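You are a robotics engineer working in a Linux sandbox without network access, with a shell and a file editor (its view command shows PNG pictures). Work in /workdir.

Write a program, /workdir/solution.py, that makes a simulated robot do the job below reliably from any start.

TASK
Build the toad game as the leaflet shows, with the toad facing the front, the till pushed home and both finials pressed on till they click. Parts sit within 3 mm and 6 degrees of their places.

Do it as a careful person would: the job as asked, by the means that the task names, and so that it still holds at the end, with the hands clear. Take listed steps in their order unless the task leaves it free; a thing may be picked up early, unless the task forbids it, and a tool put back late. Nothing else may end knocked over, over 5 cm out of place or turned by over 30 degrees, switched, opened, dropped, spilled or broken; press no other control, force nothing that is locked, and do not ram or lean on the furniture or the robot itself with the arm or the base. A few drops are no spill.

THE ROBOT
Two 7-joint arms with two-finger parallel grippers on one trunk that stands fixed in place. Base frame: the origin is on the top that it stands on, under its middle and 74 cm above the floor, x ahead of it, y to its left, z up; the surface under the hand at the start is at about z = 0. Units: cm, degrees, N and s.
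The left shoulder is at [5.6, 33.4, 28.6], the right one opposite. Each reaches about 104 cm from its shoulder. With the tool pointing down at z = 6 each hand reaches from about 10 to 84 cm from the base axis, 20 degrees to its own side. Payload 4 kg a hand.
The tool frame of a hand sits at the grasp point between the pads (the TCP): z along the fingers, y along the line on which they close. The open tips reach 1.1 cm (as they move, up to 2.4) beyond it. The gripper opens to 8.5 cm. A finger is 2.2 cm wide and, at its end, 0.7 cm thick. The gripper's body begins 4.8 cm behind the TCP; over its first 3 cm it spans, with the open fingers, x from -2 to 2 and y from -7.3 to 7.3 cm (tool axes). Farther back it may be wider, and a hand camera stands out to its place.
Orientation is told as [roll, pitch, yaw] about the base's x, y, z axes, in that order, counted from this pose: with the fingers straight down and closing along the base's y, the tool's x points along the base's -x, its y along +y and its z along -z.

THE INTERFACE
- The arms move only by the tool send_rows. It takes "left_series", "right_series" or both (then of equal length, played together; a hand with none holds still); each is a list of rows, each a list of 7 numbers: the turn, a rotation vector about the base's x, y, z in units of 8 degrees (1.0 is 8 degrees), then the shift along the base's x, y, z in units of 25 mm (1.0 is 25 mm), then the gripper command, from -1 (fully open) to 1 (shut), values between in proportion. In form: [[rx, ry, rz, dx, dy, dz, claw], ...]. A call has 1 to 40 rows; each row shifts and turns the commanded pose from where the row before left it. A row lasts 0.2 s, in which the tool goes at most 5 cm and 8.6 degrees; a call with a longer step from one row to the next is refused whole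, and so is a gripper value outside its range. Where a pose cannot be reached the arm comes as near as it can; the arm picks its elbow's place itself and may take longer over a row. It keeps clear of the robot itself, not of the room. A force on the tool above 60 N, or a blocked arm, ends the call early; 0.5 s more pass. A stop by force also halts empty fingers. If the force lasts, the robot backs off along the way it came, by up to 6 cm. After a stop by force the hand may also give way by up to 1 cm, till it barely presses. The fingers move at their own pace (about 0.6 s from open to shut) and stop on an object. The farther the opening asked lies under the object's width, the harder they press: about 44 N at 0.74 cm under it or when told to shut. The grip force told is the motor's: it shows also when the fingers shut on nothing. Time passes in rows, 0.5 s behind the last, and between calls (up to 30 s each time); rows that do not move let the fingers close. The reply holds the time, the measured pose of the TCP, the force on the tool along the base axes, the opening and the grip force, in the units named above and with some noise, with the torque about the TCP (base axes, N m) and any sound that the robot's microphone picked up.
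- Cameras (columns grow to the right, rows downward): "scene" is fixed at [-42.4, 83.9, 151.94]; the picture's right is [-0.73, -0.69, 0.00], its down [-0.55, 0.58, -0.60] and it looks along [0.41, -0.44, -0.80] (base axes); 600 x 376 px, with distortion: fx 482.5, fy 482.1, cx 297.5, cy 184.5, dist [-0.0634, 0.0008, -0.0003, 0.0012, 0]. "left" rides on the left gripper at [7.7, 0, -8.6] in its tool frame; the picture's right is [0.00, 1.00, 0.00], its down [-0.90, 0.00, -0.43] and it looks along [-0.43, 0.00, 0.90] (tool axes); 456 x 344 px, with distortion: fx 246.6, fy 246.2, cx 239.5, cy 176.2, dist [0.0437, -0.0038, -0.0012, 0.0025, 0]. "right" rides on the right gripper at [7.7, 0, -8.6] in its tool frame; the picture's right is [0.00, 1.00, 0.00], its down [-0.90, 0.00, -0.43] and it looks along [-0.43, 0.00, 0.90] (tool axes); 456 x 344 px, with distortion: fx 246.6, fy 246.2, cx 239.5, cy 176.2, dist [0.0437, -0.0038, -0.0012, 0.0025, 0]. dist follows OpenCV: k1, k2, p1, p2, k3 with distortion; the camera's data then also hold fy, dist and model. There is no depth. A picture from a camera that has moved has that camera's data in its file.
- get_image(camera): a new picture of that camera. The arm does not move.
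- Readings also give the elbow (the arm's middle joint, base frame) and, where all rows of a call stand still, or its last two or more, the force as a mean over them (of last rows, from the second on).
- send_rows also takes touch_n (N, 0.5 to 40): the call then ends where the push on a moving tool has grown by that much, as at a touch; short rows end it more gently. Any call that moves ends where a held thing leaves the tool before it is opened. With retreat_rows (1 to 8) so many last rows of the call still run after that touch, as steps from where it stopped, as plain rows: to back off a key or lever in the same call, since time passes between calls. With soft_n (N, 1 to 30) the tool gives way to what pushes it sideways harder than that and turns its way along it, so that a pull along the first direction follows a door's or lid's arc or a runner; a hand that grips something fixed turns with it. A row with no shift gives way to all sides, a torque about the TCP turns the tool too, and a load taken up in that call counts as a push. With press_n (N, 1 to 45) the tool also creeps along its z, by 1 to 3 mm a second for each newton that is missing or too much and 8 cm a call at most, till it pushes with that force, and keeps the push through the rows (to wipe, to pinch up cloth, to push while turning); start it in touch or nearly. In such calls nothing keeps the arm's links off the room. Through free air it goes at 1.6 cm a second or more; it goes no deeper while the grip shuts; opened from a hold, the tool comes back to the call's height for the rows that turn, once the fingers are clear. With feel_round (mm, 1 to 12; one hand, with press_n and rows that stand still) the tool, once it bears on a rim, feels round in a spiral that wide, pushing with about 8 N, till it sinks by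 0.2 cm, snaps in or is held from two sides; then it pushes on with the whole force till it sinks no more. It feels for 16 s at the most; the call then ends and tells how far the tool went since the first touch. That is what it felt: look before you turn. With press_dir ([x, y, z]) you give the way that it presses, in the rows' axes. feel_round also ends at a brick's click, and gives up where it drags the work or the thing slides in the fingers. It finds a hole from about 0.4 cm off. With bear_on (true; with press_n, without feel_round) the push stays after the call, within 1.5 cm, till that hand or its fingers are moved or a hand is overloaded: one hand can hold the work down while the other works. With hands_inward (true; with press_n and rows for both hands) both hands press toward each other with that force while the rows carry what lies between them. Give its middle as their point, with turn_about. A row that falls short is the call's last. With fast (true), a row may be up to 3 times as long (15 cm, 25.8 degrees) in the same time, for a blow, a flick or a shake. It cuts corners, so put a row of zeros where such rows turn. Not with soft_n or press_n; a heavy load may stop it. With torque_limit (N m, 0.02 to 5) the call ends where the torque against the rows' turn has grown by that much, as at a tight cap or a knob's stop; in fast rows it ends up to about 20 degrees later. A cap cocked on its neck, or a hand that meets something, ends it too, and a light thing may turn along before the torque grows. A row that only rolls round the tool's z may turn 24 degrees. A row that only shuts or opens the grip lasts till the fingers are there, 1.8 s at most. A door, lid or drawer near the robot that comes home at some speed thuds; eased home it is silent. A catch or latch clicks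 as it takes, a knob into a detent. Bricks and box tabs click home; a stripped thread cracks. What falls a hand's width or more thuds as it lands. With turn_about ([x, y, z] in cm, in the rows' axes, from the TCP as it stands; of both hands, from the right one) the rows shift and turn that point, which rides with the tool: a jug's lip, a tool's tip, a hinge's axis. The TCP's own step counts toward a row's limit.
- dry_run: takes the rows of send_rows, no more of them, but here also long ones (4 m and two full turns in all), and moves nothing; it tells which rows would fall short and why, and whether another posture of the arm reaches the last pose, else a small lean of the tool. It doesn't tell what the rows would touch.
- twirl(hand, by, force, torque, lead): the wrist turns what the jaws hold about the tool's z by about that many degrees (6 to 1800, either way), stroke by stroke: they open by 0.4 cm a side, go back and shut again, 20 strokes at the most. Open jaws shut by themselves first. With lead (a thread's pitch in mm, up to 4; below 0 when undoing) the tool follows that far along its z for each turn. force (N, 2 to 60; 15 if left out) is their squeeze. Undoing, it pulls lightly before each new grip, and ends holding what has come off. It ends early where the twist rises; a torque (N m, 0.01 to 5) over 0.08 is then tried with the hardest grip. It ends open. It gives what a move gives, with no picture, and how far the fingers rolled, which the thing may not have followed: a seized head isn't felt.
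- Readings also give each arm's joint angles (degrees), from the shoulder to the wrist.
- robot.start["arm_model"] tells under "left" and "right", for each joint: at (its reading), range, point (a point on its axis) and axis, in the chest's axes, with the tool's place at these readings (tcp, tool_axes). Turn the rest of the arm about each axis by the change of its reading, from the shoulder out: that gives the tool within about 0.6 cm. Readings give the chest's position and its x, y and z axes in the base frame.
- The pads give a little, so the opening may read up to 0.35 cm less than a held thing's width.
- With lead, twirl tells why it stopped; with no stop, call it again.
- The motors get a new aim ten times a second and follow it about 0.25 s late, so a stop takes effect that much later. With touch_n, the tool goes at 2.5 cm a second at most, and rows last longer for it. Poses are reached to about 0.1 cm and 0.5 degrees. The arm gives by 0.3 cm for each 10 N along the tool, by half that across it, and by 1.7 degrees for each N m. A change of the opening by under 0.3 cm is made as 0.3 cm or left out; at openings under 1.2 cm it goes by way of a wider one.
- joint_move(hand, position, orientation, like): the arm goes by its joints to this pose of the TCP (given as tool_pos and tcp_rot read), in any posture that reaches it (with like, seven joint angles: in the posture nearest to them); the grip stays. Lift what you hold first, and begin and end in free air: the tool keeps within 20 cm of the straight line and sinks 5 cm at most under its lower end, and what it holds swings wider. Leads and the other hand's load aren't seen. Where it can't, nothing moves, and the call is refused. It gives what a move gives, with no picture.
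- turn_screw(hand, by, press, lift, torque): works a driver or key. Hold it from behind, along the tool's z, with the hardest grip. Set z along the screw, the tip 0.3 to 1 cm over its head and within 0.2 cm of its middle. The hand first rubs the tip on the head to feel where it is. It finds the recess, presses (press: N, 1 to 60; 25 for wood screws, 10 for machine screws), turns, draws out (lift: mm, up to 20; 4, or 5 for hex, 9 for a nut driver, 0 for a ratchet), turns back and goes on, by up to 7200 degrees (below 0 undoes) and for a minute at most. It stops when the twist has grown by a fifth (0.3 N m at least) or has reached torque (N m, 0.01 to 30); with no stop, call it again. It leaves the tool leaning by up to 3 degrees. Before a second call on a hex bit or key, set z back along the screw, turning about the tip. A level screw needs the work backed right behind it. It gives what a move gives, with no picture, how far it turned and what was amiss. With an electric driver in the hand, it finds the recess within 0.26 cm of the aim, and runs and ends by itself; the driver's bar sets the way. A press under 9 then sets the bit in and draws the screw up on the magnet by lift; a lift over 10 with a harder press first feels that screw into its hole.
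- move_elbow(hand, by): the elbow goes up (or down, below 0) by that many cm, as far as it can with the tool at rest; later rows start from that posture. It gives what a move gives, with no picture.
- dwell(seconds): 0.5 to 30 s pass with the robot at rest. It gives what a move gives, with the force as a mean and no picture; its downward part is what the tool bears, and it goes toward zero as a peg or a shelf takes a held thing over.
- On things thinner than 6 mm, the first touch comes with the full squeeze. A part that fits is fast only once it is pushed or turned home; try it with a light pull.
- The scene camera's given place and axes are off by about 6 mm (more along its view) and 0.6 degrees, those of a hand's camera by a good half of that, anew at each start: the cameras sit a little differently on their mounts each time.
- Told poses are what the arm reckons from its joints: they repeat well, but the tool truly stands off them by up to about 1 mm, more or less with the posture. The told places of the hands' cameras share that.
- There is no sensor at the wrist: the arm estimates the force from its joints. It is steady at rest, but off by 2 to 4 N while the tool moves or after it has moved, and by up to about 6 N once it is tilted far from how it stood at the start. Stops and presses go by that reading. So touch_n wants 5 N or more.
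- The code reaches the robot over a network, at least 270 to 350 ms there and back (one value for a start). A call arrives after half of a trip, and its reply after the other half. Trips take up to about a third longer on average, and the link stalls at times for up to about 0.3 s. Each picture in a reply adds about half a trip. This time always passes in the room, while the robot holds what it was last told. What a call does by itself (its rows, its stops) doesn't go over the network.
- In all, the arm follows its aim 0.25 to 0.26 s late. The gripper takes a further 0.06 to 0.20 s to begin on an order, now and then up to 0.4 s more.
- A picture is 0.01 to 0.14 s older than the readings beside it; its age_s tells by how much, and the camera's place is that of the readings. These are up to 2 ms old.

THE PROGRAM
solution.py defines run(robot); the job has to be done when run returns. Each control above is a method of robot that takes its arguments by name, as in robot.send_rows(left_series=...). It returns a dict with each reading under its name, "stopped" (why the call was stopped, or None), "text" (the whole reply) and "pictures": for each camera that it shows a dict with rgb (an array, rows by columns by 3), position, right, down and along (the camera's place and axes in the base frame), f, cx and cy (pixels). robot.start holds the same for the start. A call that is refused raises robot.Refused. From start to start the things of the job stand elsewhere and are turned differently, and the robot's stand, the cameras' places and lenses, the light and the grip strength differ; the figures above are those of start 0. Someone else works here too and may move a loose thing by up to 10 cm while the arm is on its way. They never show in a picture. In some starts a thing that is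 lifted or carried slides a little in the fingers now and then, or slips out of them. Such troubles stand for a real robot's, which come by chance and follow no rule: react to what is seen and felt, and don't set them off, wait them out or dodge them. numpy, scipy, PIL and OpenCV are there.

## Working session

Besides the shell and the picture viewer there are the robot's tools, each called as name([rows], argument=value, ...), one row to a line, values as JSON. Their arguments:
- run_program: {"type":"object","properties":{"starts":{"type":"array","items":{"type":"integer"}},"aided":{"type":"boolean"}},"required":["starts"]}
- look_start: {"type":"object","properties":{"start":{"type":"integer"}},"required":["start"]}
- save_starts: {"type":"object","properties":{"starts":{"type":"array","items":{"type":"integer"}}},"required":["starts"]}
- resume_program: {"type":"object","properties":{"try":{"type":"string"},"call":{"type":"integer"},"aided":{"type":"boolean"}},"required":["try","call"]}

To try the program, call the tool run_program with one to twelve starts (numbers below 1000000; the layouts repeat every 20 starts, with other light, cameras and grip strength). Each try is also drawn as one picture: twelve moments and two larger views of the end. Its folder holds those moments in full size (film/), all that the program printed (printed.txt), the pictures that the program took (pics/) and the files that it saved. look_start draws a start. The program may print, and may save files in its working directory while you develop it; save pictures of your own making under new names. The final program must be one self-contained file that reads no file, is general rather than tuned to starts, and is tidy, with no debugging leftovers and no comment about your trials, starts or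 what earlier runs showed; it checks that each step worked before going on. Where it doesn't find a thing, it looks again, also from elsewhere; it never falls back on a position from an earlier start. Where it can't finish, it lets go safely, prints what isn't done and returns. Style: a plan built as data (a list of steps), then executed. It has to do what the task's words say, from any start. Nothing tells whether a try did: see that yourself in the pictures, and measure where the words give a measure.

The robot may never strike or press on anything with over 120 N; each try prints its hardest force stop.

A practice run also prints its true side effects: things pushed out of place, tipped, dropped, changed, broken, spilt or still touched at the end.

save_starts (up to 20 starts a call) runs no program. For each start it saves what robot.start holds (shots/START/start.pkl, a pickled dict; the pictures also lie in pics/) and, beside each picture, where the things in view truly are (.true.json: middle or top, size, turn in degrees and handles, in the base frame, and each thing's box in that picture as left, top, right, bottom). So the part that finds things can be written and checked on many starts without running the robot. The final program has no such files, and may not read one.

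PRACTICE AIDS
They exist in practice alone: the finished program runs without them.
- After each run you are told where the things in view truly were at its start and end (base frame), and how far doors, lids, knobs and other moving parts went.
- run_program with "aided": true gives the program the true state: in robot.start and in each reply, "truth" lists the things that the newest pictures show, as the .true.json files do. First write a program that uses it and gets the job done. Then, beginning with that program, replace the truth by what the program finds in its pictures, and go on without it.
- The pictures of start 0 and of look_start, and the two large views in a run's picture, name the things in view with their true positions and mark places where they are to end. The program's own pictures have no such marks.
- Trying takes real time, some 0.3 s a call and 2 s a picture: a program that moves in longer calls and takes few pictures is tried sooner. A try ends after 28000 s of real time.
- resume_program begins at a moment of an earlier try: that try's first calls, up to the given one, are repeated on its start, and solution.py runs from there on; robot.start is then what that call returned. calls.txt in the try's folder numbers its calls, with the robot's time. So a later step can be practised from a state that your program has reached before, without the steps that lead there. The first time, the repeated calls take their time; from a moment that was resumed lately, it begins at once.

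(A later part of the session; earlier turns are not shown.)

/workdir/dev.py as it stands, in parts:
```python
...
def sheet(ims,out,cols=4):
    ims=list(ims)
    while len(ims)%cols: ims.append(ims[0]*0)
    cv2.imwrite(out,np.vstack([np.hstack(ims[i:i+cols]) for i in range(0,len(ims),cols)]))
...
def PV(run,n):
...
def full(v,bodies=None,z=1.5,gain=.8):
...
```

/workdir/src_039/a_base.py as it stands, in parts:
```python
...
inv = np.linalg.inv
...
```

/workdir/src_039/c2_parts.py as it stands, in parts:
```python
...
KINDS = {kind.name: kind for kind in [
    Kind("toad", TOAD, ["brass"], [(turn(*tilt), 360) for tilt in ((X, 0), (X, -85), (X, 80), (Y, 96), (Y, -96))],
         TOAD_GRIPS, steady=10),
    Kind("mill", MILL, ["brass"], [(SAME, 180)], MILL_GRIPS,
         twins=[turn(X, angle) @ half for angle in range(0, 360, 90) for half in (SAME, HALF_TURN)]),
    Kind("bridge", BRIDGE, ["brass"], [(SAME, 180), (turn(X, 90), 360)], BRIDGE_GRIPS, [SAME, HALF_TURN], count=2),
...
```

```bash
cd /workdir; grep -n "back wall\|held" runs/040_start221/log.txt | head -70; ls runs/040_start221 | head -20; cat dev.py | head -60
```

```text
25:44#15    find_parts back wall[33.8 39.7 5.0]/0 side wall[33.8 28.7 4.6]/0 side wall[33.8 34.2 4.6]/0 (4.0s)
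26:44#15    measure back wall refine<explore [-0.00 0.00 0.00 0.00 0.00 -0.01 -0.09 0.04] sup 0.74
46:70#24    find_parts back wall[33.8 39.7 5.0]/0 side wall[33.8 28.7 4.6]/0 side wall[33.8 34.2 4.6]/0 till[28.8 -17.5 2.3]/0 toad[36.6 -10.9 3.5]/0 mill[42.9 -10.6 1.9]/0 bridge[38.0 -23.3 2.7]/0 bridge[37.5 -18.1 2.7]/0 finial[44.3 -23.5 2.4]/0 finial[44.0 -18.9 2.4]/0 (11.1s)
83:125#48 r press<set_in 3 press_n=10 feel_round=2 [36.99 13.55 10.07] e [-0.09 0.19 0.52] 1.0 F [-1 -1 -2] g 3.6  the right tool went since the first touch: [0.11, -0.33, -0.53] stopped in row 3 (right hand): it sank and bears again, or is held from two sides; the commanded pose is now the measured one
193:272#128 r press<set_in 3 press_n=10 feel_round=2 [31.03 6.53 11.02] e [0.38 0.03 0.62] 0.6 F [-0 -2 -3] g 1.39  the right tool went since the first touch: [-0.35, -0.04, -0.61] stopped in row 3 (right hand): it sank and bears again, or is held from two sides; the commanded pose is now the measured one
216:303#146 r transit<dev_transit 30 [39.63 -14.13 23.93] e [3.75 21.41 0.07] 125.4 F [-1 0 -2] g 0.0 q [3 18 -34 102 12 64 17]  heard: thud stopped in row 13 (right hand): the held thing left the tool; the commanded pose is now the measured one
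228:321#154    find_parts back wall[33.8 39.7 5.0]/0 side wall[33.8 28.7 4.6]/0 side wall[33.8 34.2 4.6]/0 till[28.8 -17.5 2.3]/0 finial[44.3 -23.4 2.4]/0 finial[44.0 -18.9 2.4]/0 bridge[37.8 -17.8 2.7]/0 
269:366#182 PICK back wall left g [0] 0.8  cost 2.4 open 2.4 [33.8 39.7 5.0] level lean 0
274:374#185    measure back wall refine<confirm [0.01 -0.03 0.00 0.00 0.00 -0.09 0.00 0.00] sup 0.59
283:388#193    held back wall moved [0.09 0.00 0.07] [0.0 -10.1 0.0] sup 0.56 true-est [0.49 0.08 2.21] tilt 0/10.2 yaw 0.0/-0.2
288:396#196    held back wall moved [0.00 0.00 0.02] [-0.0 -0.1 0.0] sup 0.67 true-est [0.26 -0.22 2.16] tilt 10/0.1 yaw -176.0/-176.4
293:400#199    held back wall moved [-0.03 0.00 -0.02] [-0.0 -0.3 0.0] sup 0.66 true-est [0.26 -0.25 2.24] tilt 10/0.2 yaw -176.0/-176.4
295:402#200 SAY back wall: the left hand didn't get where it was sent
297:402#201    held back wall moved [0.14 0.00 -0.42] [0.0 -9.8 0.0] sup 0.71 true-est [0.21 -0.22 2.86] tilt 15/9.9 yaw -176.0/-176.5
302:410#204    held back wall moved [-0.06 -0.00 0.02] [-0.0 0.3 0.0] sup 0.54 true-est [0.47 0.20 2.87] tilt 25/0.3 yaw 4.0/3.8
306:413#206    held back wall moved [0.00 0.00 0.00] [-0.0 -0.0 0.0] sup 0.52 true-est [0.52 0.14 2.93] tilt 25/0.3 yaw 4.0/3.8
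313:424#211    held back wall moved [0.00 -0.00 0.00] [0.0 -0.0 0.0] sup 0.52 true-est [0.49 0.13 2.88] tilt 25/0.3 yaw 4.0/3.7
319:427#214    held back wall moved [-0.00 0.00 0.01] [-0.0 0.1 0.0] sup 0.53 true-est [0.54 0.20 2.88] tilt 25/0.3 yaw 4.0/3.7
326:439#219    held back wall moved [-0.00 0.00 0.00] [-0.0 0.0 0.0] sup 0.52 true-est [0.59 0.20 2.91] tilt 26/0.4 yaw 4.0/3.2
332:442#222    held back wall moved [-0.00 -0.00 0.00] [-0.0 -0.0 0.0] sup 0.53 true-est [0.51 0.12 2.89] tilt 25/0.7 yaw 4.0/3.7
338:451#226    held back wall moved [-0.00 -0.00 -0.01] [0.0 0.3 0.0] sup 0.50 true-est [0.55 0.18 2.89] tilt 25/0.3 yaw 4.0/3.8
344:454#229    held back wall moved [-0.00 0.00 -0.02] [0.0 0.1 0.0] sup 0.51 true-est [0.55 0.10 2.90] tilt 25/0.3 yaw 3.0/3.3
350:465#233    held back wall moved [-0.00 0.00 0.01] [0.0 0.1 0.0] sup 0.51 true-est [0.51 0.10 2.96] tilt 26/0.5 yaw 4.0/3.6
353:467#234 SAY back wall: the back wall won't enter its grooves
367:496#246    find_parts side wall[33.8 28.7 4.6]/0 side wall[33.8 34.2 4.6]/0 till[28.8 -17.5 2.3]/0 finial[44.3 -23.4 2.4]/0 finial[44.0 -18.9 2.4]/0 back wall[13.9 12.1 4.2]/0 
368:496#246    measure back wall refine<explore [-0.00 0.00 0.00 0.00 0.00 -0.02 0.00 0.10] sup 0.82
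369:496#246    advance ======== back wall False (2.4s)
370:496#246 PICK back wall left g [0] 0.8  cost 2.4 open 2.4 [13.9 12.1 4.2] level lean 0
374:502#249    measure back wall refine<confirm [0.08 0.01 0.00 0.00 0.00 -0.21 0.00 0.00] sup 0.68
382:514#256    held back wall moved [0.00 0.00 0.03] [0.0 0.0 0.0] sup 0.37 true-est [0.34 0.20 1.80] tilt 0/0.4 yaw -180.0/0.2
386:518#258    held back wall moved [0.00 0.00 0.00] [0.0 0.0 0.0] sup 0.42 true-est [0.49 0.12 2.35] tilt 7/0.4 yaw -177.0/3.1
391:522#261    held back wall moved [-0.01 0.00 0.00] [-0.0 -1.9 0.0] sup 0.45 true-est [0.51 0.20 2.40] tilt 8/1.6 yaw -176.0/3.3
393:524#262 SAY back wall: the left hand didn't get where it was sent
395:524#263    held back wall moved [-0.00 0.00 0.00] [-0.0 0.0 -0.0] sup 0.45 true-est [0.69 0.14 2.76] tilt 17/0.2 yaw -177.0/3.0
400:532#266    held back wall moved [-0.04 0.00 1.63] [0.0 10.5 0.0] sup 0.54 true-est [0.53 -0.15 1.12] tilt 17/10.7 yaw 3.0/-177.1
404:534#268    held back wall moved [0.00 0.00 0.01] [-0.0 0.1 0.0] sup 0.53 true-est [0.59 -0.21 1.11] tilt 7/0.4 yaw 3.0/-176.9
411:547#273    held back wall moved [-0.02 -0.00 0.01] [-0.0 0.5 0.0] sup 0.54 true-est [1.44 -0.16 1.88] tilt 30/0.2 yaw 3.0/-176.6
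419:552#277    held back wall moved [0.02 0.00 -0.02] [0.0 -0.6 0.0] sup 0.52 true-est [1.46 -0.20 1.93] tilt 32/0.2 yaw 3.0/-177.0
427:558#282    held back wall moved [-0.02 0.00 0.03] [-0.0 0.4 0.0] sup 0.52 true-est [1.50 -0.14 1.94] tilt 32/0.3 yaw 4.0/-176.5
434:562#286    held back wall moved [0.00 0.00 0.00] [-0.0 0.0 0.0] sup 0.51 true-est [1.56 -0.16 1.94] tilt 32/0.3 yaw 3.0/-176.6
441:567#290    held back wall moved [0.00 -0.00 -0.01] [-0.0 0.3 0.0] sup 0.51 true-est [1.52 -0.16 1.93] tilt 32/0.5 yaw 3.0/-176.5
442:567#290 SAY back wall: the back wall sticks in its grooves
443:573#291 l transit<dev_transit 21 [17.92 13.07 26.00] e [0.09 -0.09 0.00] 0.3 F [0 0 -2] g 0.0 q [15 2 -42 115 -1 72 -12]  heard: thud, thud stopped in row 21 (left hand): the held thing left the tool; the commanded pose is now the measured one
444:573#291 SAY back wall: the back wall slipped out of the fingers
471:606#309    find_parts side wall[33.8 28.7 4.6]/0 side wall[33.8 34.2 4.6]/0 till[28.8 -17.5 2.3]/0 finial[44.3 -23.4 2.4]/0 finial[44.0 -18.9 2.4]/0 back wall[18.2 5.7 0.4]/90 (1.2s)
472:606#309    measure back wall refine<explore [-0.00 -0.01 0.00 0.00 0.00 -0.00 -0.12 0.09] sup 0.72
474:606#309 FOUND back wall [18.2 5.7 0.4] tilt 90 level true [([18.5, 5.4, 0.4], 90, 80.0)]
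475:606#309 PICK back wall left g [20] 7.92 rough cost 5.6 open 8.5 [18.2 5.7 0.4] level lean 0
483:629#315    measure back wall refine<confirm [0.12 0.00 0.00 0.00 0.00 -0.21 0.00 0.00] sup 0.77
497:657#328    measure back wall hand_over<deliver [0.01 -0.08 -0.42 -0.23 -0.72 1.90 0.00 0.00] sup 0.99
506:674#336    advance ======== back wall False (1.4s)
508:674#337    held back wall moved [0.05 0.00 -0.07] [-0.0 -1.8 0.0] sup 0.71 true-est [-0.05 0.05 -0.12] tilt 45/44.9 yaw -180.0/-179.5
513:682#340    held back wall moved [-0.01 0.00 0.37] [0.0 4.4 0.0] sup 0.67 true-est [0.15 0.03 0.03] tilt 4/4.3 yaw 3.0/3.4
517:685#342    held back wall moved [0.00 0.00 0.02] [-0.0 -0.1 0.0] sup 0.68 true-est [0.09 0.02 -0.04] tilt 1/0.3 yaw 3.0/3.4
523:697#346    held back wall moved [0.00 0.00 -0.02] [0.0 -0.2 -0.0] sup 0.59 true-est [0.12 -0.04 0.06] tilt 0/0.3 yaw 3.0/3.4
535:709#353    advance ======== back wall True 
545:724#362    advance ======== back wall True 
561:748#375    held side wall moved [0.10 -0.00 0.04] [0.0 -0.4 0.0] sup 0.58 true-est [0.22 0.11 -0.12] tilt 0/0.4 yaw 1.0/0.6
576:767#383    offsets toad[0.01 -0.05] mill[-0.03 0.02] left bridge[0.01 0.00] right bridge[0.04 -0.00] back wall[0.08 0.03] 
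604:813#400    held side wall moved [0.13 0.00 0.11] [0.0 -0.5 0.0] sup 0.58 true-est [0.10 0.16 -0.13] tilt 0/0.8 yaw 0.0/-0.0
608:818#402    held side wall moved [0.03 -0.00 0.09] [-0.0 0.8 -0.0] sup 0.59 true-est [-0.23 0.00 0.01] tilt 2/1.7 yaw 93.0/93.2
612:821#404    held side wall moved [-0.00 -0.00 0.00] [0.0 0.0 0.0] sup 0.56 true-est [-0.16 0.04 -0.08] tilt 1/1.1 yaw 93.0/93.2
618:833#408    held side wall moved [-0.00 -0.00 0.00] [0.0 0.0 0.0] sup 0.62 true-est [-0.21 0.08 -0.07] tilt 1/0.9 yaw 93.0/93.5
623:835#410    held side wall moved [-0.03 -0.00 -0.09] [-0.0 -0.5 0.0] sup 0.63 true-est [-0.15 0.01 0.00] tilt 1/0.5 yaw 93.0/93.4
701:959#473    held side wall moved [-0.03 0.00 0.03] [0.0 0.0 0.0] sup 0.54 true-est [-0.15 0.13 -0.11] tilt 0/0.5 yaw 90.0/90.2
705:963#475    held side wall moved [0.00 0.00 0.00] [0.0 0.0 0.0] sup 0.55 true-est [-0.17 0.05 -0.05] tilt 1/1.2 yaw 94.0/93.7
709:965#477    held side wall moved [0.00 0.00 0.00] [0.0 0.0 0.0] sup 0.58 true-est [-0.17 0.12 -0.04] tilt 1/1.2 yaw 95.0/95.1
715:977#481    held side wall moved [0.00 0.00 0.00] [0.0 0.0 0.0] sup 0.50 true-est [-0.20 0.09 -0.03] tilt 1/1.1 yaw 95.0/94.8
720:980#483    held side wall moved [0.00 0.00 0.00] [0.0 0.0 0.0] sup 0.56 true-est [-0.15 0.09 -0.02] tilt 1/1.2 yaw 95.0/94.8
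822:1130#566 r transit<dev_transit 19 [45.20 -3.97 21.92] e [0.83 24.10 0.08] 55.6 F [-0 -1 -1] g 0.0 q [36 29 -1 85 0 67 3]  heard: thud stopped in row 12 (right hand): the held thing left the tool; the commanded pose is now the measured one
calls.txt
film
film.png
log.txt
pics
printed.txt
solution.py
state136.pkl
state182.pkl
state246.pkl
state336.pkl
state353.pkl
state362.pkl
state421.pkl
state441.pkl
state463.pkl
state494.pkl
state515.pkl
state542.pkl
state553.pkl
import os,pickle,glob,json,sys,time
def load(*mods):
    for m in mods: exec(compile(open(f'/workdir/{os.environ.get("SRC","src")}/{m}.py').read(),m,'exec'),globals())
load('a_base','b_shape','c_models','c2_parts','d_view','e_scene','k_kin','l_arm','m_plan')
def pose_of(d,side):
    T=shift(d[side+'_tool_pos']); T[:3,:3]=Rotation.from_euler('xyz',d[side+'_tcp_rot'],degrees=True).as_matrix(); return T@DOWN
CAMS={}
def VW(run,n,cal=None):
    d=pickle.load(open(f'{run}/{n}.pkl','rb')); side,p=list(d['pictures'].items())[0]
    st=int(run.split('start')[-1])
    if (st,side) not in CAMS:
        f=f'{run}/start.pkl' if os.path.exists(f'{run}/start.pkl') else f'/workdir/shots/{st}/start.pkl'
        s0=pickle.load(open(f,'rb')); CAMS[st,side]=Camera(s0['pictures'][side],pose_of(s0,side))
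    if cal is not None: CAMS[st,side].error=cal
    v=View(p,CAMS[st,side],d['last'][side+'_finger_gap'] if 'last' in d else 8.5)
    v.rgb=p['rgb']; v.name=n; v.side=side; return v
def contour(shape,pose,v,outer=False):
    e=shape.edges; eye=apply(inv(pose),v.pose[:3,3]); r=unit(eye-e.points)
    a=(r*e.first).sum(1); b=(r*e.second).sum(1); k=np.flatnonzero(a*b<0)
    k=k[shape.entry(eye,e.points[k])[0]>1-.05/length(eye-e.points[k])]
    return k
def crop(v,bodies,centre,half,size=400,gain=.8):
    uv=v.project(np.array(centre,float)); h=half*246/apply(inv(v.pose),centre)[2]
    z=size/2/h; M=np.array([[z,0,size/2-z*uv[0]],[0,z,size/2-z*uv[1]]])
    im=cv2.warpAffine(v.rgb,M,(size,size),flags=cv2.INTER_CUBIC)[...,::-1]
    im=np.ascontiguousarray((255*np.clip(im/max(1,np.percentile(im,99.8)),0,1)**gain).astype(np.uint8))
    for sh,T in bodies:
        for p in v.project(apply(T,sh.edges.points[contour(sh,T,v)]))@M[:,:2].T+M[:,2]:
            cv2.circle(im,tuple(np.int32(p*8)),9,(255,40,0),-1,cv2.LINE_AA,3)
    cv2.putText(im,getattr(v,'name',''),(3,12),0,.45,(0,255,255),1); return im
def sheet(ims,out,cols=4):
    ims=list(ims)
    while len(ims)%cols: ims.append(ims[0]*0)
    cv2.imwrite(out,np.vstack([np.hstack(ims[i:i+cols]) for i in range(0,len(ims),cols)]))
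SH={'toad game cabinet':CABINET,'back wall':BACK_WALL,'side wall':SIDE_WALL,'brass toad':TOAD,'brass mill':MILL,'brass bridge':BRIDGE,'score till':TILL,'brass finial':FINIAL,'toad game leaflet':LEAFLET,'brass parts board':BOARD}
def truth_bodies(things):
    out=[]
    for t in things:
        n=t['name']; sh=SH.get(n,RACK); R=turn(Z,t['yaw']+(90 if 'rack' in n else 0))
        if 'finial' in n and t['tilt']>30: R=None
        if R is None: out.append((n,None,shift(t['centre']))); continue
        out.append((n,sh,shift(t['centre'])@R@shift(-sh.middle)))
    return out
def layout(s):
    th=[]
    for f in sorted(glob.glob(f'/workdir/shots/{s%20}/pics/*.true.json')):
        for t in json.load(open(f))['things']:
            if not any(u['name']==t['name'] and u['centre']==t['centre'] for u in th): th.append(t)
    return th
COL=dict(table=(40,60,110),wood=(120,170,220),brass=(0,255,255),cream=(220,255,220),green=(0,170,0),red=(60,0,255),paper=(255,200,200))
def classes(v):
    return np.uint8(np.clip(sum(v.chance[c][...,None]*np.array(k) for c,k in COL.items())*(.5+.5*v.open[...,None]),0,255))
class Fake:
    def __init__(s,st): s.start=pickle.load(open(f'/workdir/shots/{st}/start.pkl','rb'))
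def true_scene(s):
    sc=Scene()
    for t in layout(s):
        n=t['name']; R=turn(Z,t['yaw']+(90 if 'rack' in n else 0))
        k=[k for k in [*FURNISHING.values(),*KINDS.values()] if k.name in n.replace('toad game','').replace('wall board','')][0]
        if 'finial' in n and t['tilt']>30: R=turn(Z,t['yaw']+90)@turn(X,t['tilt'])
```

```bash
cd /workdir; sed -n 266,300p runs/040_start221/log.txt | cut -c1-260; echo ...; sed -n 370,402p runs/040_start221/log.txt | cut -c1-260; sed -n 100,166p src/l_arm.py
```

```text
366#182 LOOK 35 r deliver<advance 
366#182    measure cabinet track_cabinet<inspect [0.01 0.04 0.00 0.00 0.00 0.07 0.00 0.00] sup 0.83
366#182    advance ======== right bridge True (1.2s)
366#182 PICK back wall left g [0] 0.8  cost 2.4 open 2.4 [33.8 39.7 5.0] level lean 0
371#183 r transit<dev_transit 14 [32.98 -50.04 35.98] e [0.02 0.04 0.02] 0.4 F [-0 -1 -3] g 8.52 q [-23 1 9 96 -0 83 33] 
374#184 l transit<dev_transit 13 [37.52 39.57 13.98] e [0.06 0.07 0.07] 0.5 F [3 2 0] g 8.52 q [-8 16 4 124 -1 40 13] 
374#185 LOOK 36 l pick_up<dev_pick 
374#185    gone side wall False [0.36 0.76] 
374#185    measure back wall refine<confirm [0.01 -0.03 0.00 0.00 0.00 -0.09 0.00 0.00] sup 0.59
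376#186 l set_fingers<pick_up 1 [37.51 39.54 14.01] e [0.04 0.06 0.00] 0.3 F [2 1 -0] g 2.4 
378#187 l close_in<pick_up 2 [37.51 39.70 12.17] e [0.07 -0.10 -0.05] 0.4 F [-1 1 -1] g 2.4 
380#188 l close_in<pick_up 2 [37.61 39.63 12.17] e [-0.03 -0.03 -0.05] 0.3 F [-0 0 -1] g 2.4 
383#189 l feel<pick_up 13 [37.56 39.62 6.02] e [0.02 -0.02 0.03] 0.3 F [0 0 0] g 2.4 
385#190 l set_fingers<pick_up 1 [37.56 39.63 6.04] e [0.01 -0.02 -0.01] 0.4 F [0 0 0] g 0.8 
386#191 l pick_up<dev_pick 4 [37.60 39.60 8.52] e [-0.04 0.02 0.02] 0.3 F [-0 2 -2] g 0.8 
388#192 l pick_up<dev_pick 4 [37.54 39.56 13.61] e [0.04 0.05 -0.08] 0.3 F [-0 1 -0] g 0.8 
388#193 LOOK 37 l deliver<advance true-est [0.54 0.10 2.31] tilt 0/0.3 yaw 0.0/-0.3
388#193    held back wall moved [0.09 0.00 0.07] [0.0 -10.1 0.0] sup 0.56 true-est [0.49 0.08 2.21] tilt 0/10.2 yaw 0.0/-0.2
395#194 l transit<dev_transit 29 [33.28 18.94 26.01] e [-0.01 -0.09 -0.01] 0.4 F [1 -1 -0] g 0.8 q [2 11 -25 105 -1 73 150] 
396#195 l transit<dev_transit 1 [33.30 18.91 24.42] e [-0.03 -0.06 0.02] 0.3 F [1 -1 1] g 0.8 q [2 12 -25 107 0 70 150] 
396#196 LOOK 38 l sight<slide_down true-est [0.36 -0.17 2.22] tilt 10/0.2 yaw -176.0/-176.5
396#196    measure cabinet track_cabinet<sight [-0.22 0.18 0.00 0.00 0.00 0.16 0.00 0.00] sup 0.80
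396#196    held back wall moved [0.00 0.00 0.02] [-0.0 -0.1 0.0] sup 0.67 true-est [0.26 -0.22 2.16] tilt 10/0.1 yaw -176.0/-176.4
399#197 l feel<thread 5 [33.11 19.03 22.41] e [-0.07 -0.02 -0.35] 0.2 F [1 -2 1] g 0.8 TOUCH
400#198 l feel<thread 1 [33.06 19.07 22.42] e [-0.02 -0.06 -0.36] 0.1 F [0 -1 -0] g 0.8 TOUCH
400#199 LOOK 39 l sight<thread true-est [0.30 -0.24 2.29] tilt 10/0.1 yaw -176.0/-176.5
400#199    measure cabinet track_cabinet<sight [-0.00 0.01 0.00 0.00 0.00 -0.01 0.00 0.00] sup 0.83
400#199    held back wall moved [-0.03 0.00 -0.02] [-0.0 -0.3 0.0] sup 0.66 true-est [0.26 -0.25 2.24] tilt 10/0.2 yaw -176.0/-176.4
402#200 l thread<<genexpr> 1 [33.40 19.05 21.91] e [-0.39 -0.02 -0.54] 0.1 F [6 2 10] g 0.8 
402#200 SAY back wall: the left hand didn't get where it was sent
402#201 LOOK 40 l deliver<advance true-est [0.42 -0.21 2.51] tilt 15/0.1 yaw -176.0/-176.5
402#201    held back wall moved [0.14 0.00 -0.42] [0.0 -9.8 0.0] sup 0.71 true-est [0.21 -0.22 2.86] tilt 15/9.9 yaw -176.0/-176.5
409#202 l transit<dev_transit 28 [39.23 19.53 27.40] e [0.33 -0.10 0.60] 0.4 F [-2 1 -2] g 0.8 q [12 -2 -19 118 14 47 -43] 
410#203 l transit<dev_transit 1 [39.54 19.33 24.62] e [0.02 0.10 -0.04] 0.3 F [1 0 -1] g 0.8 q [13 2 -20 121 19 43 -48] 
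410#204 LOOK 41 l sight<slide_down true-est [0.39 0.15 2.91] tilt 25/0.3 yaw 4.0/3.6
...
496#246 PICK back wall left g [0] 0.8  cost 2.4 open 2.4 [13.9 12.1 4.2] level lean 0
501#247 l transit<dev_transit 13 [17.74 12.15 19.96] e [-0.04 -0.07 0.04] 0.2 F [1 2 -0] g 8.52 q [38 0 -23 129 0 51 -61] 
502#248 l transit<dev_transit 2 [17.71 12.12 13.26] e [-0.01 -0.04 -0.01] 0.5 F [3 0 0] g 8.52 q [41 10 -23 136 8 35 -70] 
502#249 LOOK 52 l pick_up<dev_pick 
502#249    measure back wall refine<confirm [0.08 0.01 0.00 0.00 0.00 -0.21 0.00 0.00] sup 0.68
504#250 l set_fingers<pick_up 1 [17.73 12.12 13.29] e [-0.03 -0.02 -0.04] 0.5 F [3 0 -0] g 2.36 
506#251 l close_in<pick_up 2 [17.72 12.08 11.30] e [-0.02 -0.00 0.02] 0.4 F [-1 -0 0] g 2.36 
509#252 l feel<pick_up 13 [17.71 12.11 5.17] e [-0.01 -0.03 0.08] 0.4 F [-1 1 1] g 2.36 
510#253 l set_fingers<pick_up 1 [17.71 12.11 5.19] e [-0.01 -0.02 0.02] 0.4 F [-0 0 1] g 0.8 
512#254 l pick_up<dev_pick 4 [17.69 12.03 7.68] e [0.02 0.07 0.02] 0.5 F [-0 -0 -1] g 0.8 
514#255 l pick_up<dev_pick 4 [17.70 12.06 12.72] e [-0.00 0.01 -0.03] 0.5 F [-2 2 -2] g 0.8 
514#256 LOOK 53 l deliver<advance true-est [0.28 0.26 1.85] tilt 0/0.5 yaw -180.0/0.2
514#256    held back wall moved [0.00 0.00 0.03] [0.0 0.0 0.0] sup 0.37 true-est [0.34 0.20 1.80] tilt 0/0.4 yaw -180.0/0.2
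518#257 l transit<dev_transit 13 [40.61 19.46 23.95] e [-0.15 -0.06 0.05] 0.5 F [-1 -0 -1] g 0.8 q [18 13 -5 105 2 62 -26] 
518#258 LOOK 54 l sight<slide_down true-est [0.36 0.19 2.35] tilt 7/0.5 yaw -177.0/3.1
518#258    measure cabinet track_cabinet<sight [-0.02 -0.03 0.00 0.00 0.00 0.00 0.00 0.00] sup 0.78
518#258    held back wall moved [0.00 0.00 0.00] [0.0 0.0 0.0] sup 0.42 true-est [0.49 0.12 2.35] tilt 7/0.4 yaw -177.0/3.1
521#259 l feel<thread 6 [40.38 19.45 22.23] e [0.06 -0.08 -0.91] 0.7 F [-2 0 -0] g 0.8 TOUCH
522#260 l feel<thread 2 [40.45 19.42 22.23] e [-0.01 -0.05 -0.91] 0.4 F [0 1 -2] g 0.8 TOUCH
522#261 LOOK 55 l sight<thread true-est [0.42 0.24 2.44] tilt 8/0.4 yaw -176.0/3.3
522#261    measure cabinet track_cabinet<sight [0.00 0.03 0.00 0.00 0.00 -0.03 0.00 0.00] sup 0.75
522#261    held back wall moved [-0.01 0.00 0.00] [-0.0 -1.9 0.0] sup 0.45 true-est [0.51 0.20 2.40] tilt 8/1.6 yaw -176.0/3.3
524#262 l thread<<genexpr> 1 [40.24 19.33 21.22] e [0.18 0.07 -0.48] 0.2 F [-5 2 9] g 0.8 
524#262 SAY back wall: the left hand didn't get where it was sent
524#263 LOOK 56 l deliver<advance true-est [0.64 0.18 2.76] tilt 17/0.1 yaw -177.0/2.9
524#263    held back wall moved [-0.00 0.00 0.00] [-0.0 0.0 -0.0] sup 0.45 true-est [0.69 0.14 2.76] tilt 17/0.2 yaw -177.0/3.0
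531#264 l transit<dev_transit 28 [32.97 19.15 25.57] e [-0.11 -0.16 0.43] 0.4 F [1 -0 -1] g 0.8 q [2 5 -26 112 2 65 148] 
532#265 l transit<dev_transit 1 [32.76 18.95 23.81] e [0.10 0.04 0.03] 0.3 F [1 0 -2] g 0.8 q [3 7 -26 114 2 62 147] 
532#266 LOOK 57 l sight<slide_down true-est [0.54 -0.11 2.83] tilt 17/0.2 yaw 3.0/-177.1
532#266    measure cabinet track_cabinet<sight [-0.07 0.02 0.00 0.00 0.00 0.02 0.00 0.00] sup 0.78
532#266    held back wall moved [-0.04 0.00 1.63] [0.0 10.5 0.0] sup 0.54 true-est [0.53 -0.15 1.12] tilt 17/10.7 yaw 3.0/-177.1
534#267 l feel<thread 4 [32.35 18.91 22.36] e [0.00 0.07 -0.02] 0.3 F [-0 -0 -3] g 0.8 
534#268 LOOK 58 l sight<thread true-est [0.65 -0.10 1.17] tilt 7/0.3 yaw 3.0/-176.9
        """Goes straight to a pose in free air."""
        if self.glide(goal, pace, **options) and not self.at(goal, 0.25) and length(self.force) < TOUCH + 2:
            self.glide(goal, pace, **options)
        if self.stopped or not self.at(goal):
            raise Setback(f"the {self.side} hand didn't get where it was sent")

    def move(self, offset, pace=3.5):
        self.go(shift(offset) @ self.sent, pace)

    def feel(self, goal, pace=0.4, touch=TOUCH):
        """Goes toward a pose till the hand meets something; a touch that gives way again doesn't count."""
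        for _ in range(4):
            before = self.tool
            if self.glide(goal, pace, touch_n=touch) or self.at(before, 0.08):
                break

    def press(self, force, rows=3, **options):
        """Pushes along the tool, then lets the push off."""
        self.play([self.sent] * rows, press_n=force, **options)
        self.glide(self.sent @ shift(0, 0, -0.03 * force - 0.3), 1)

    def close_in(self, goal):
        """Goes to a pose nearby as exactly as the arm can. It skips very small steps, hence the detours."""
        self.go(goal, 1.5)
        for _ in range(3):
            error = goal - self.tool
            if length(error[:2, 3]) > 0.06 or abs(error[2, 3]) > 0.1 or abs(rotvec(inv(goal) @ self.tool)[2]) > 0.15:
                self.play([shift(0, 0, 0.2) @ goal @ turn(Z, 0.7), goal])

    def set_fingers(self, opening):
        self.opening = min(opening, OPEN)
        self.play([self.sent])

    def swing(self, goal):
        """Poses that lead straight to the goal, rolling the way that ends in an easy posture; and that posture."""
        postures = self.chain.postures(goal)
        if not postures:
            raise Setback(f"a place is out of the {self.side} arm's reach")
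        posture = min(postures, key=lambda angles: self.chain.strain(angles) + abs(angles[6] - self.angles[6]) / 300)
        unrolled = align(self.sent[:3, 2], goal[:3, 2]) @ self.sent
        unrolled[:3, 3] = goal[:3, 3]
        angles = self.angles
        for pose in between(self.sent, unrolled, 8):
            angles = self.chain.follow(raised(pose, OVER_GAME), angles)[0]
        wanted, roll = posture[6] - angles[6], rotvec(inv(unrolled) @ goal)[2]
        roll += 360 * np.round((wanted * self.chain.axes[6] @ self.chain.tool[:3, 2] - roll) / 360)
        distance, angle = apart(self.sent, unrolled)
        shares = np.linspace(0, 1, 2 + int(max(distance / (3.5 if self.part else 4.3), np.hypot(angle, roll) / 7.4)))
        return [blend(self.sent, unrolled, share) @ turn(Z, roll * share) for share in shares], posture

    def strain(self, tool):
        """How awkward a pose is for this arm."""
        postures = self.chain.postures(tool)
        return self.chain.strain(postures[0]) + max(0, -self.outward * tool[1, 3]) / 25 if postures else np.inf

    def cramped(self, posture):
        return self.chain.strain(self.angles) > self.chain.strain(posture) + 1.2

    def twisted(self):
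        """Whether the shoulder is wound so far from rest that rows would soon meet a joint's limit."""
        return abs(self.angles[2] - Chain.REST[2]) > 95 or abs(self.angles[0]) > 135

    def rearrange(self, goal, **options):
        """Goes by the joints, to take up another posture."""
        orientation = Rotation.from_matrix((goal @ DOWN)[:3, :3]).as_euler("xyz", degrees=True)
        self.read(self.robot.joint_move(hand=self.side, position=goal[:3, 3].tolist(),
                                        orientation=orientation.tolist(), **options))
```

```bash
cd /workdir; sed -n 128,205p src/o_build.py; cat t117.py; sed -n 60,100p dev.py; grep -h "held back wall\|held side wall" runs/0[23]*/log.txt runs/040*/log.txt | wc -l
```

```text
        scene, views = self.scene, self.front_views()
        self.inspect(views)
        offsets = scene.offsets(views)
        for step in filter(lambda step: step.name in offsets, self.plan):
            if step.insert == "slide in":
                scene.fitted[step.name].fast = offsets[step.name][1] > -0.2
            elif step.insert == "set in" and length(offsets[step.name]) > 0.5:
                scene.unseat(step.name)

    def inspect(self, views):
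        """Strikes from the fitted parts those that the views don't show in their seats."""
        for view in views:
            self.track_cabinet(view)
        for name, part in list(self.scene.fitted.items()):
            if self.scene.gone(part, views):
                self.scene.unseat(name)

    # Taking and leaving parts

    def fetch(self, step):
        """Picks up a part for a step and gives the arm that holds it; or prepares for that and gives None."""
        parts = [part for part in self.scene.loose if part.kind is step.kind]
        on_game = [part for part in parts if self.scene.ground(part.middle) == DECK]
        planners = [self.planner(part, step) for part in on_game or parts]
        if not planners:
            return self.look_for(step.kind)
        if not planners[0].can_seat():
            return self.make_room(planners[0].part, step)
        ways = (cheapest(planner.carry(planner.part.pose, carries) for planner in planners) for carries in (1, 2, 3))
        carry = next(filter(None, ways), None) or cheapest(planner.salvage() for planner in planners)
        if not carry:
            return self.drag(planners[0])
        with self.scene.attempt(carry.arm, carry.source.pose @ carry.grip.tool):
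            self.pick_up(carry)
        return carry.arm

    def look_for(self, kind):
        """Searches the whole table for a part, a few times at the most."""
        for _ in range(3):
            self.search()
            if kind not in self.scene.missing() or any(part.kind is kind for part in self.scene.loose):
                return
        raise Hopeless(f"a {kind.name} can't be found")

    def pick_up(self, carry):
        arm, part, grip, opening = carry.arm, carry.part, carry.grip, carry.source.opening
        part.pose = carry.source.pose
        tool = part.pose @ grip.tool
        out, obstacles = way_out(tool), self.scene.bodies()
        back = next((back for back in (8, 10, 12, 15) if room([shift(back * out) @ tool], OPEN, obstacles) > 0.4), 18)
        self.give_turn(arm)
        arm.opening, arm.clicked, arm.other.clicked = OPEN, False, False
        self.transit(arm, shift(back * out) @ tool)
        self.confirm(part, arm.look())
        tool = part.pose @ grip.tool
        tips = apply(tool, gripper_shapes(round(opening, 1))[0].corners)
        above = min(np.max(apply(part.pose, part.shape.corners) @ out) - np.min(tips @ out) + 0.6, 8)
        arm.set_fingers(opening)
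        arm.close_in(shift(above * out) @ tool)
        arm.feel(tool, 0.5, TOUCH + 1)
        if arm.at(tool, 0.25):
            arm.set_fingers(SHUT)
        closed = arm.tool
        if arm.fits(grip):
            arm.glide(shift(2.5 * out) @ arm.sent, 0.7)
            if arm.gap > EMPTY and not arm.fits(grip):
                arm.feel(closed)
        if not arm.fits(grip):
            part.lost = True
            arm.set_fingers(opening)
            arm.move(8 * out)
            raise Setback(f"the fingers didn't get hold of the {part.kind.name}")
        arm.part, arm.grip = part, as_closed(grip, tool, closed)
        arm.move(5 * Z, 1.5)

    def confirm(self, part, view):
        """Measures a part from close by, and makes sure that it and its neighbours haven't been moved."""
        before = part.middle
import sys,pickle,cv2,numpy as np
run=sys.argv[1]; ims=[]
for n in sys.argv[2:]:
    d=pickle.load(open(f'runs/{run}/v{int(n):03d}.pkl','rb')); im=np.ascontiguousarray(d['picture']['rgb'][...,::-1]); cv2.putText(im,f"{n} {d['side']}",(3,14),0,.55,(0,255,255),1); ims.append(im)
while len(ims)%4: ims.append(ims[0]*0)
cv2.imwrite('tmp/a.png',np.vstack([np.hstack(ims[i:i+4]) for i in range(0,len(ims),4)]))
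        if 'finial' in n and t['tilt']>30: R=turn(Z,t['yaw']+90)@turn(X,t['tilt'])
        T=shift(t['centre'])@R@shift(-k.shape.middle)
        if 'finial' in n and t['tilt']>30: T=shift(0,0,(0.8 if t['centre'][2]>1.6 else 0)-lowest(k.shape,T))@T
        if k.name in FURNISHING: sc.furnishing[k.name]=Thing(k,T)
        else: sc.loose.append(Thing(k,T))
    return sc

ALLK={**FURNISHING,**KINDS}
def PV(run,n):
    d=pickle.load(open(f'/workdir/runs/{run}/v{n:03d}.pkl','rb'))
    c=Camera.__new__(Camera); c.mount,c.error,c.cream=d['mount'],d['error'],d['cream']
    v=View(d['picture'],c,d['gap'],d.get('reading')); v.rgb=d['picture']['rgb']; v.name=str(n); v.d=d
    sc=Scene()
    for k,T in d['things']:
        if k in FURNISHING: sc.furnishing[k]=Thing(ALLK[k],T)
        else: sc.loose.append(Thing(ALLK[k],T))
    sc.fitted={(f[0] if len(f)>2 else i):Fitted(ALLK[f[-2]],f[-1],sc.furnishing['cabinet']) for i,f in enumerate(d['fitted'])}
    v.scene=sc; return v
def full(v,bodies=None,z=1.5,gain=.8):
    im=cv2.resize(v.rgb,None,fx=z,fy=z,interpolation=cv2.INTER_CUBIC)[...,::-1]
    im=np.ascontiguousarray((255*np.clip(im/max(1,np.percentile(im,99.8)),0,1)**gain).astype(np.uint8))
    for sh,T in (v.scene.bodies() if bodies is None else bodies):
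        P=apply(T,sh.edges.points[contour(sh,T,v)]); P=P[(P-v.eye)@v.pose[:3,2]>1]
        for p in (v.project(P)+.5)*z-.5:
            cv2.circle(im,tuple(np.int32(p*8)),9,(255,40,0),-1,cv2.LINE_AA,3)
    cv2.putText(im,v.name,(3,14),0,.55,(0,255,255),1); return im
856
```

```bash
cd /workdir; cat > t130.py <<'E'
from dev import *
run='040_start221'
ims=[]
for n in (37,38,53,54):
    v=PV(run,n); k,g,w=v.d['held']; sh=KINDS[k].shape
    ims.append(full(v,[(sh,v.tool@inv(g))],z=1.7))
sheet(ims,'tmp/a.png',2)
E
OMP_NUM_THREADS=1 python t130.py; grep -n "WALL" src/c*.py | head -20; sed -n 1,71p src/c_models.py
```

```text
src/c2_parts.py:46:WALLS = BACK_WALL, SIDE_WALL = back_wall_shape(), side_wall_shape()
src/c2_parts.py:109:BACK_WALL_GRIPS = [
src/c2_parts.py:110:    *wall_grips(BACK_WALL, 3.8, 4),
src/c2_parts.py:112:SIDE_WALL_GRIPS = [
src/c2_parts.py:113:    *wall_grips(SIDE_WALL, 1.6, 4),
src/c2_parts.py:154:    Kind("back wall", BACK_WALL, ["red"], [(SAME, 180), (turn(X, 90), 360)], BACK_WALL_GRIPS, [SAME, HALF_TURN],
src/c2_parts.py:156:    Kind("side wall", SIDE_WALL, ["red"], [(turn(X, tilt), 360) for tilt in (0, 90, -90)], SIDE_WALL_GRIPS, count=2,
# ---------------------------------------------------------------------------
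# The kit. Each thing's x runs to the right and its y to the back of the game.
# ---------------------------------------------------------------------------

DECK, POST_TOP = 7.0, 15.0
HOLES = [(x, y) for x in (-6, 6) for y in (4.6, 0.2, -4.2)] + [(0, -4.6)]
HOLE_RADIUS = 1.1
RECESSES = [(0, 2.6, 1.88, 1.88)] + [(x, -4.2, 0.38, 0.78) for x in (-7.8, -4.2, 4.2, 7.8)]


class Cabinet(Shape):
    def distance(self, points):
        """The round holes go right through the deck, and small parts may sink into them."""
        return np.maximum(super().distance(points), HOLE_RADIUS - length(points[:, None, :2] - HOLES).min(1))


def cabinet_shape():
    circle = lathe([(HOLE_RADIUS, DECK)], 20)
    square = np.array([(-1, -1, 0), (1, -1, 0), (1, 1, 0), (-1, 1, 0)])
    holes = ([mark("dark", circle + (x, y, 0)) for x, y in HOLES]
             + [mark("dark", square * (w, d, 0) + (x, y, DECK)) for x, y, w, d in RECESSES])
    low, tall = (DECK, 10.0), (DECK, POST_TOP)
    posts = both_sides(
        box((8.8, 11), (-9, -7.48), low), box((8.8, 9.42), (-7.48, -6.8), low),
        box((10.38, 11), (-7.48, -6.8), low), box((9.48, 11), (7.48, 9), tall),
        box((8.8, 9.48), (8.38, 9), tall), box((8.8, 9.42), (6.8, 7.42), tall),
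        box((10.38, 11), (6.8, 7.48), tall))
    fittings = both_sides(box((1.8, 2.2), (-5.4, -3.8), (DECK, 8.6)), box((1.8, 2.2), (-5.4, -4.95), (8.6, 9.6)),
                          box((1.8, 2.2), (-4.25, -3.8), (8.6, 9.6)), rod((9.9, 7.9, POST_TOP), (9.9, 7.9, 15.8), 0.3))
    return Cabinet(0.4, holes, cream=[box((-11, 11), (-9, 9), (6.2, DECK))], brass=fittings,
                   green=posts + [box((-11, 11), (-9, 9), (0, 6.2))])


CABINET = cabinet_shape()


def fingertip(gap):
    """How far the fingertips reach beyond the grasp point at this opening."""
    return np.sqrt(5.75 ** 2 - (gap / 2 - 0.57) ** 2) - 3.3


@lru_cache(None)
def gripper_shapes(gap):
    """The fingers and the rest of the hand, in the tool frame."""
    inner, tip = gap / 2, fingertip(gap)

    def link(start, end, width):
        ring = lathe([(0.65, 0)], 8)[:, :2]
        return apply(turn(Z, 90), slab(np.vstack([ring + start, ring + end]), width))

    knuckle, heel = (inner + 0.75, tip - 4.4), (inner + 2.35, tip - 4.9)
    crank = (np.interp(gap, (0, 2.5, 8.5), (5.3, 5.75, 6.25)), np.interp(gap, (0, 2.5, 8.5), (-6.0, -6.7, -8.4)))
    finger = [box((-1.1, 1.1), (inner, inner + 0.7), (tip - 3.75, tip)),
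              box((-0.8, 0.8), (inner + 0.6, inner + 1.3), (tip - 4.4, tip - 0.7))]
    links = [link(knuckle, (1.32, -7.6), 1.95), link(knuckle, heel, 1.4), link(heel, crank, 1.4),
             link(crank, (3.1, -8.3), 1.0)]
    rest = [apply(turn(Z, 90), slab([(-2, -4.7), (2, -4.7), (4.1, -8), (-4.1, -8), (3.7, -10), (-3.7, -10)], 1.6)),
            lathe([(3.8, -9.8), (3.8, -22)], 12), lathe([(4.7, -22), (4.7, -35)], 12),
            box((-5.6, -3.3), (-1.8, 1.8), (-11.7, -8.1)), box((3.5, 8.1), (-4.8, 4.8), (-16.5, -13.6)),
            slab([(6.4, -9.0), (8.8, -8.0), (9.8, -10.3), (7.4, -11.3), (3.5, -12.3), (3.5, -11.3)], 1.8)]

    def pair(solids):
        return [solid * (1, side, 1) for solid in solids for side in (-1, 1)]

    return Shape(0.35, black=pair(finger)), Shape(0.9, black=pair(links) + rest)


# The light flanks of the open fingers' pads, which face the hand's camera.
PADS = Shape(0.2, pad=[box((1.099, 1.1), (4.468 * side, 4.962 * side), (-2.575, 0.84)) for side in (-1, 1)])
```

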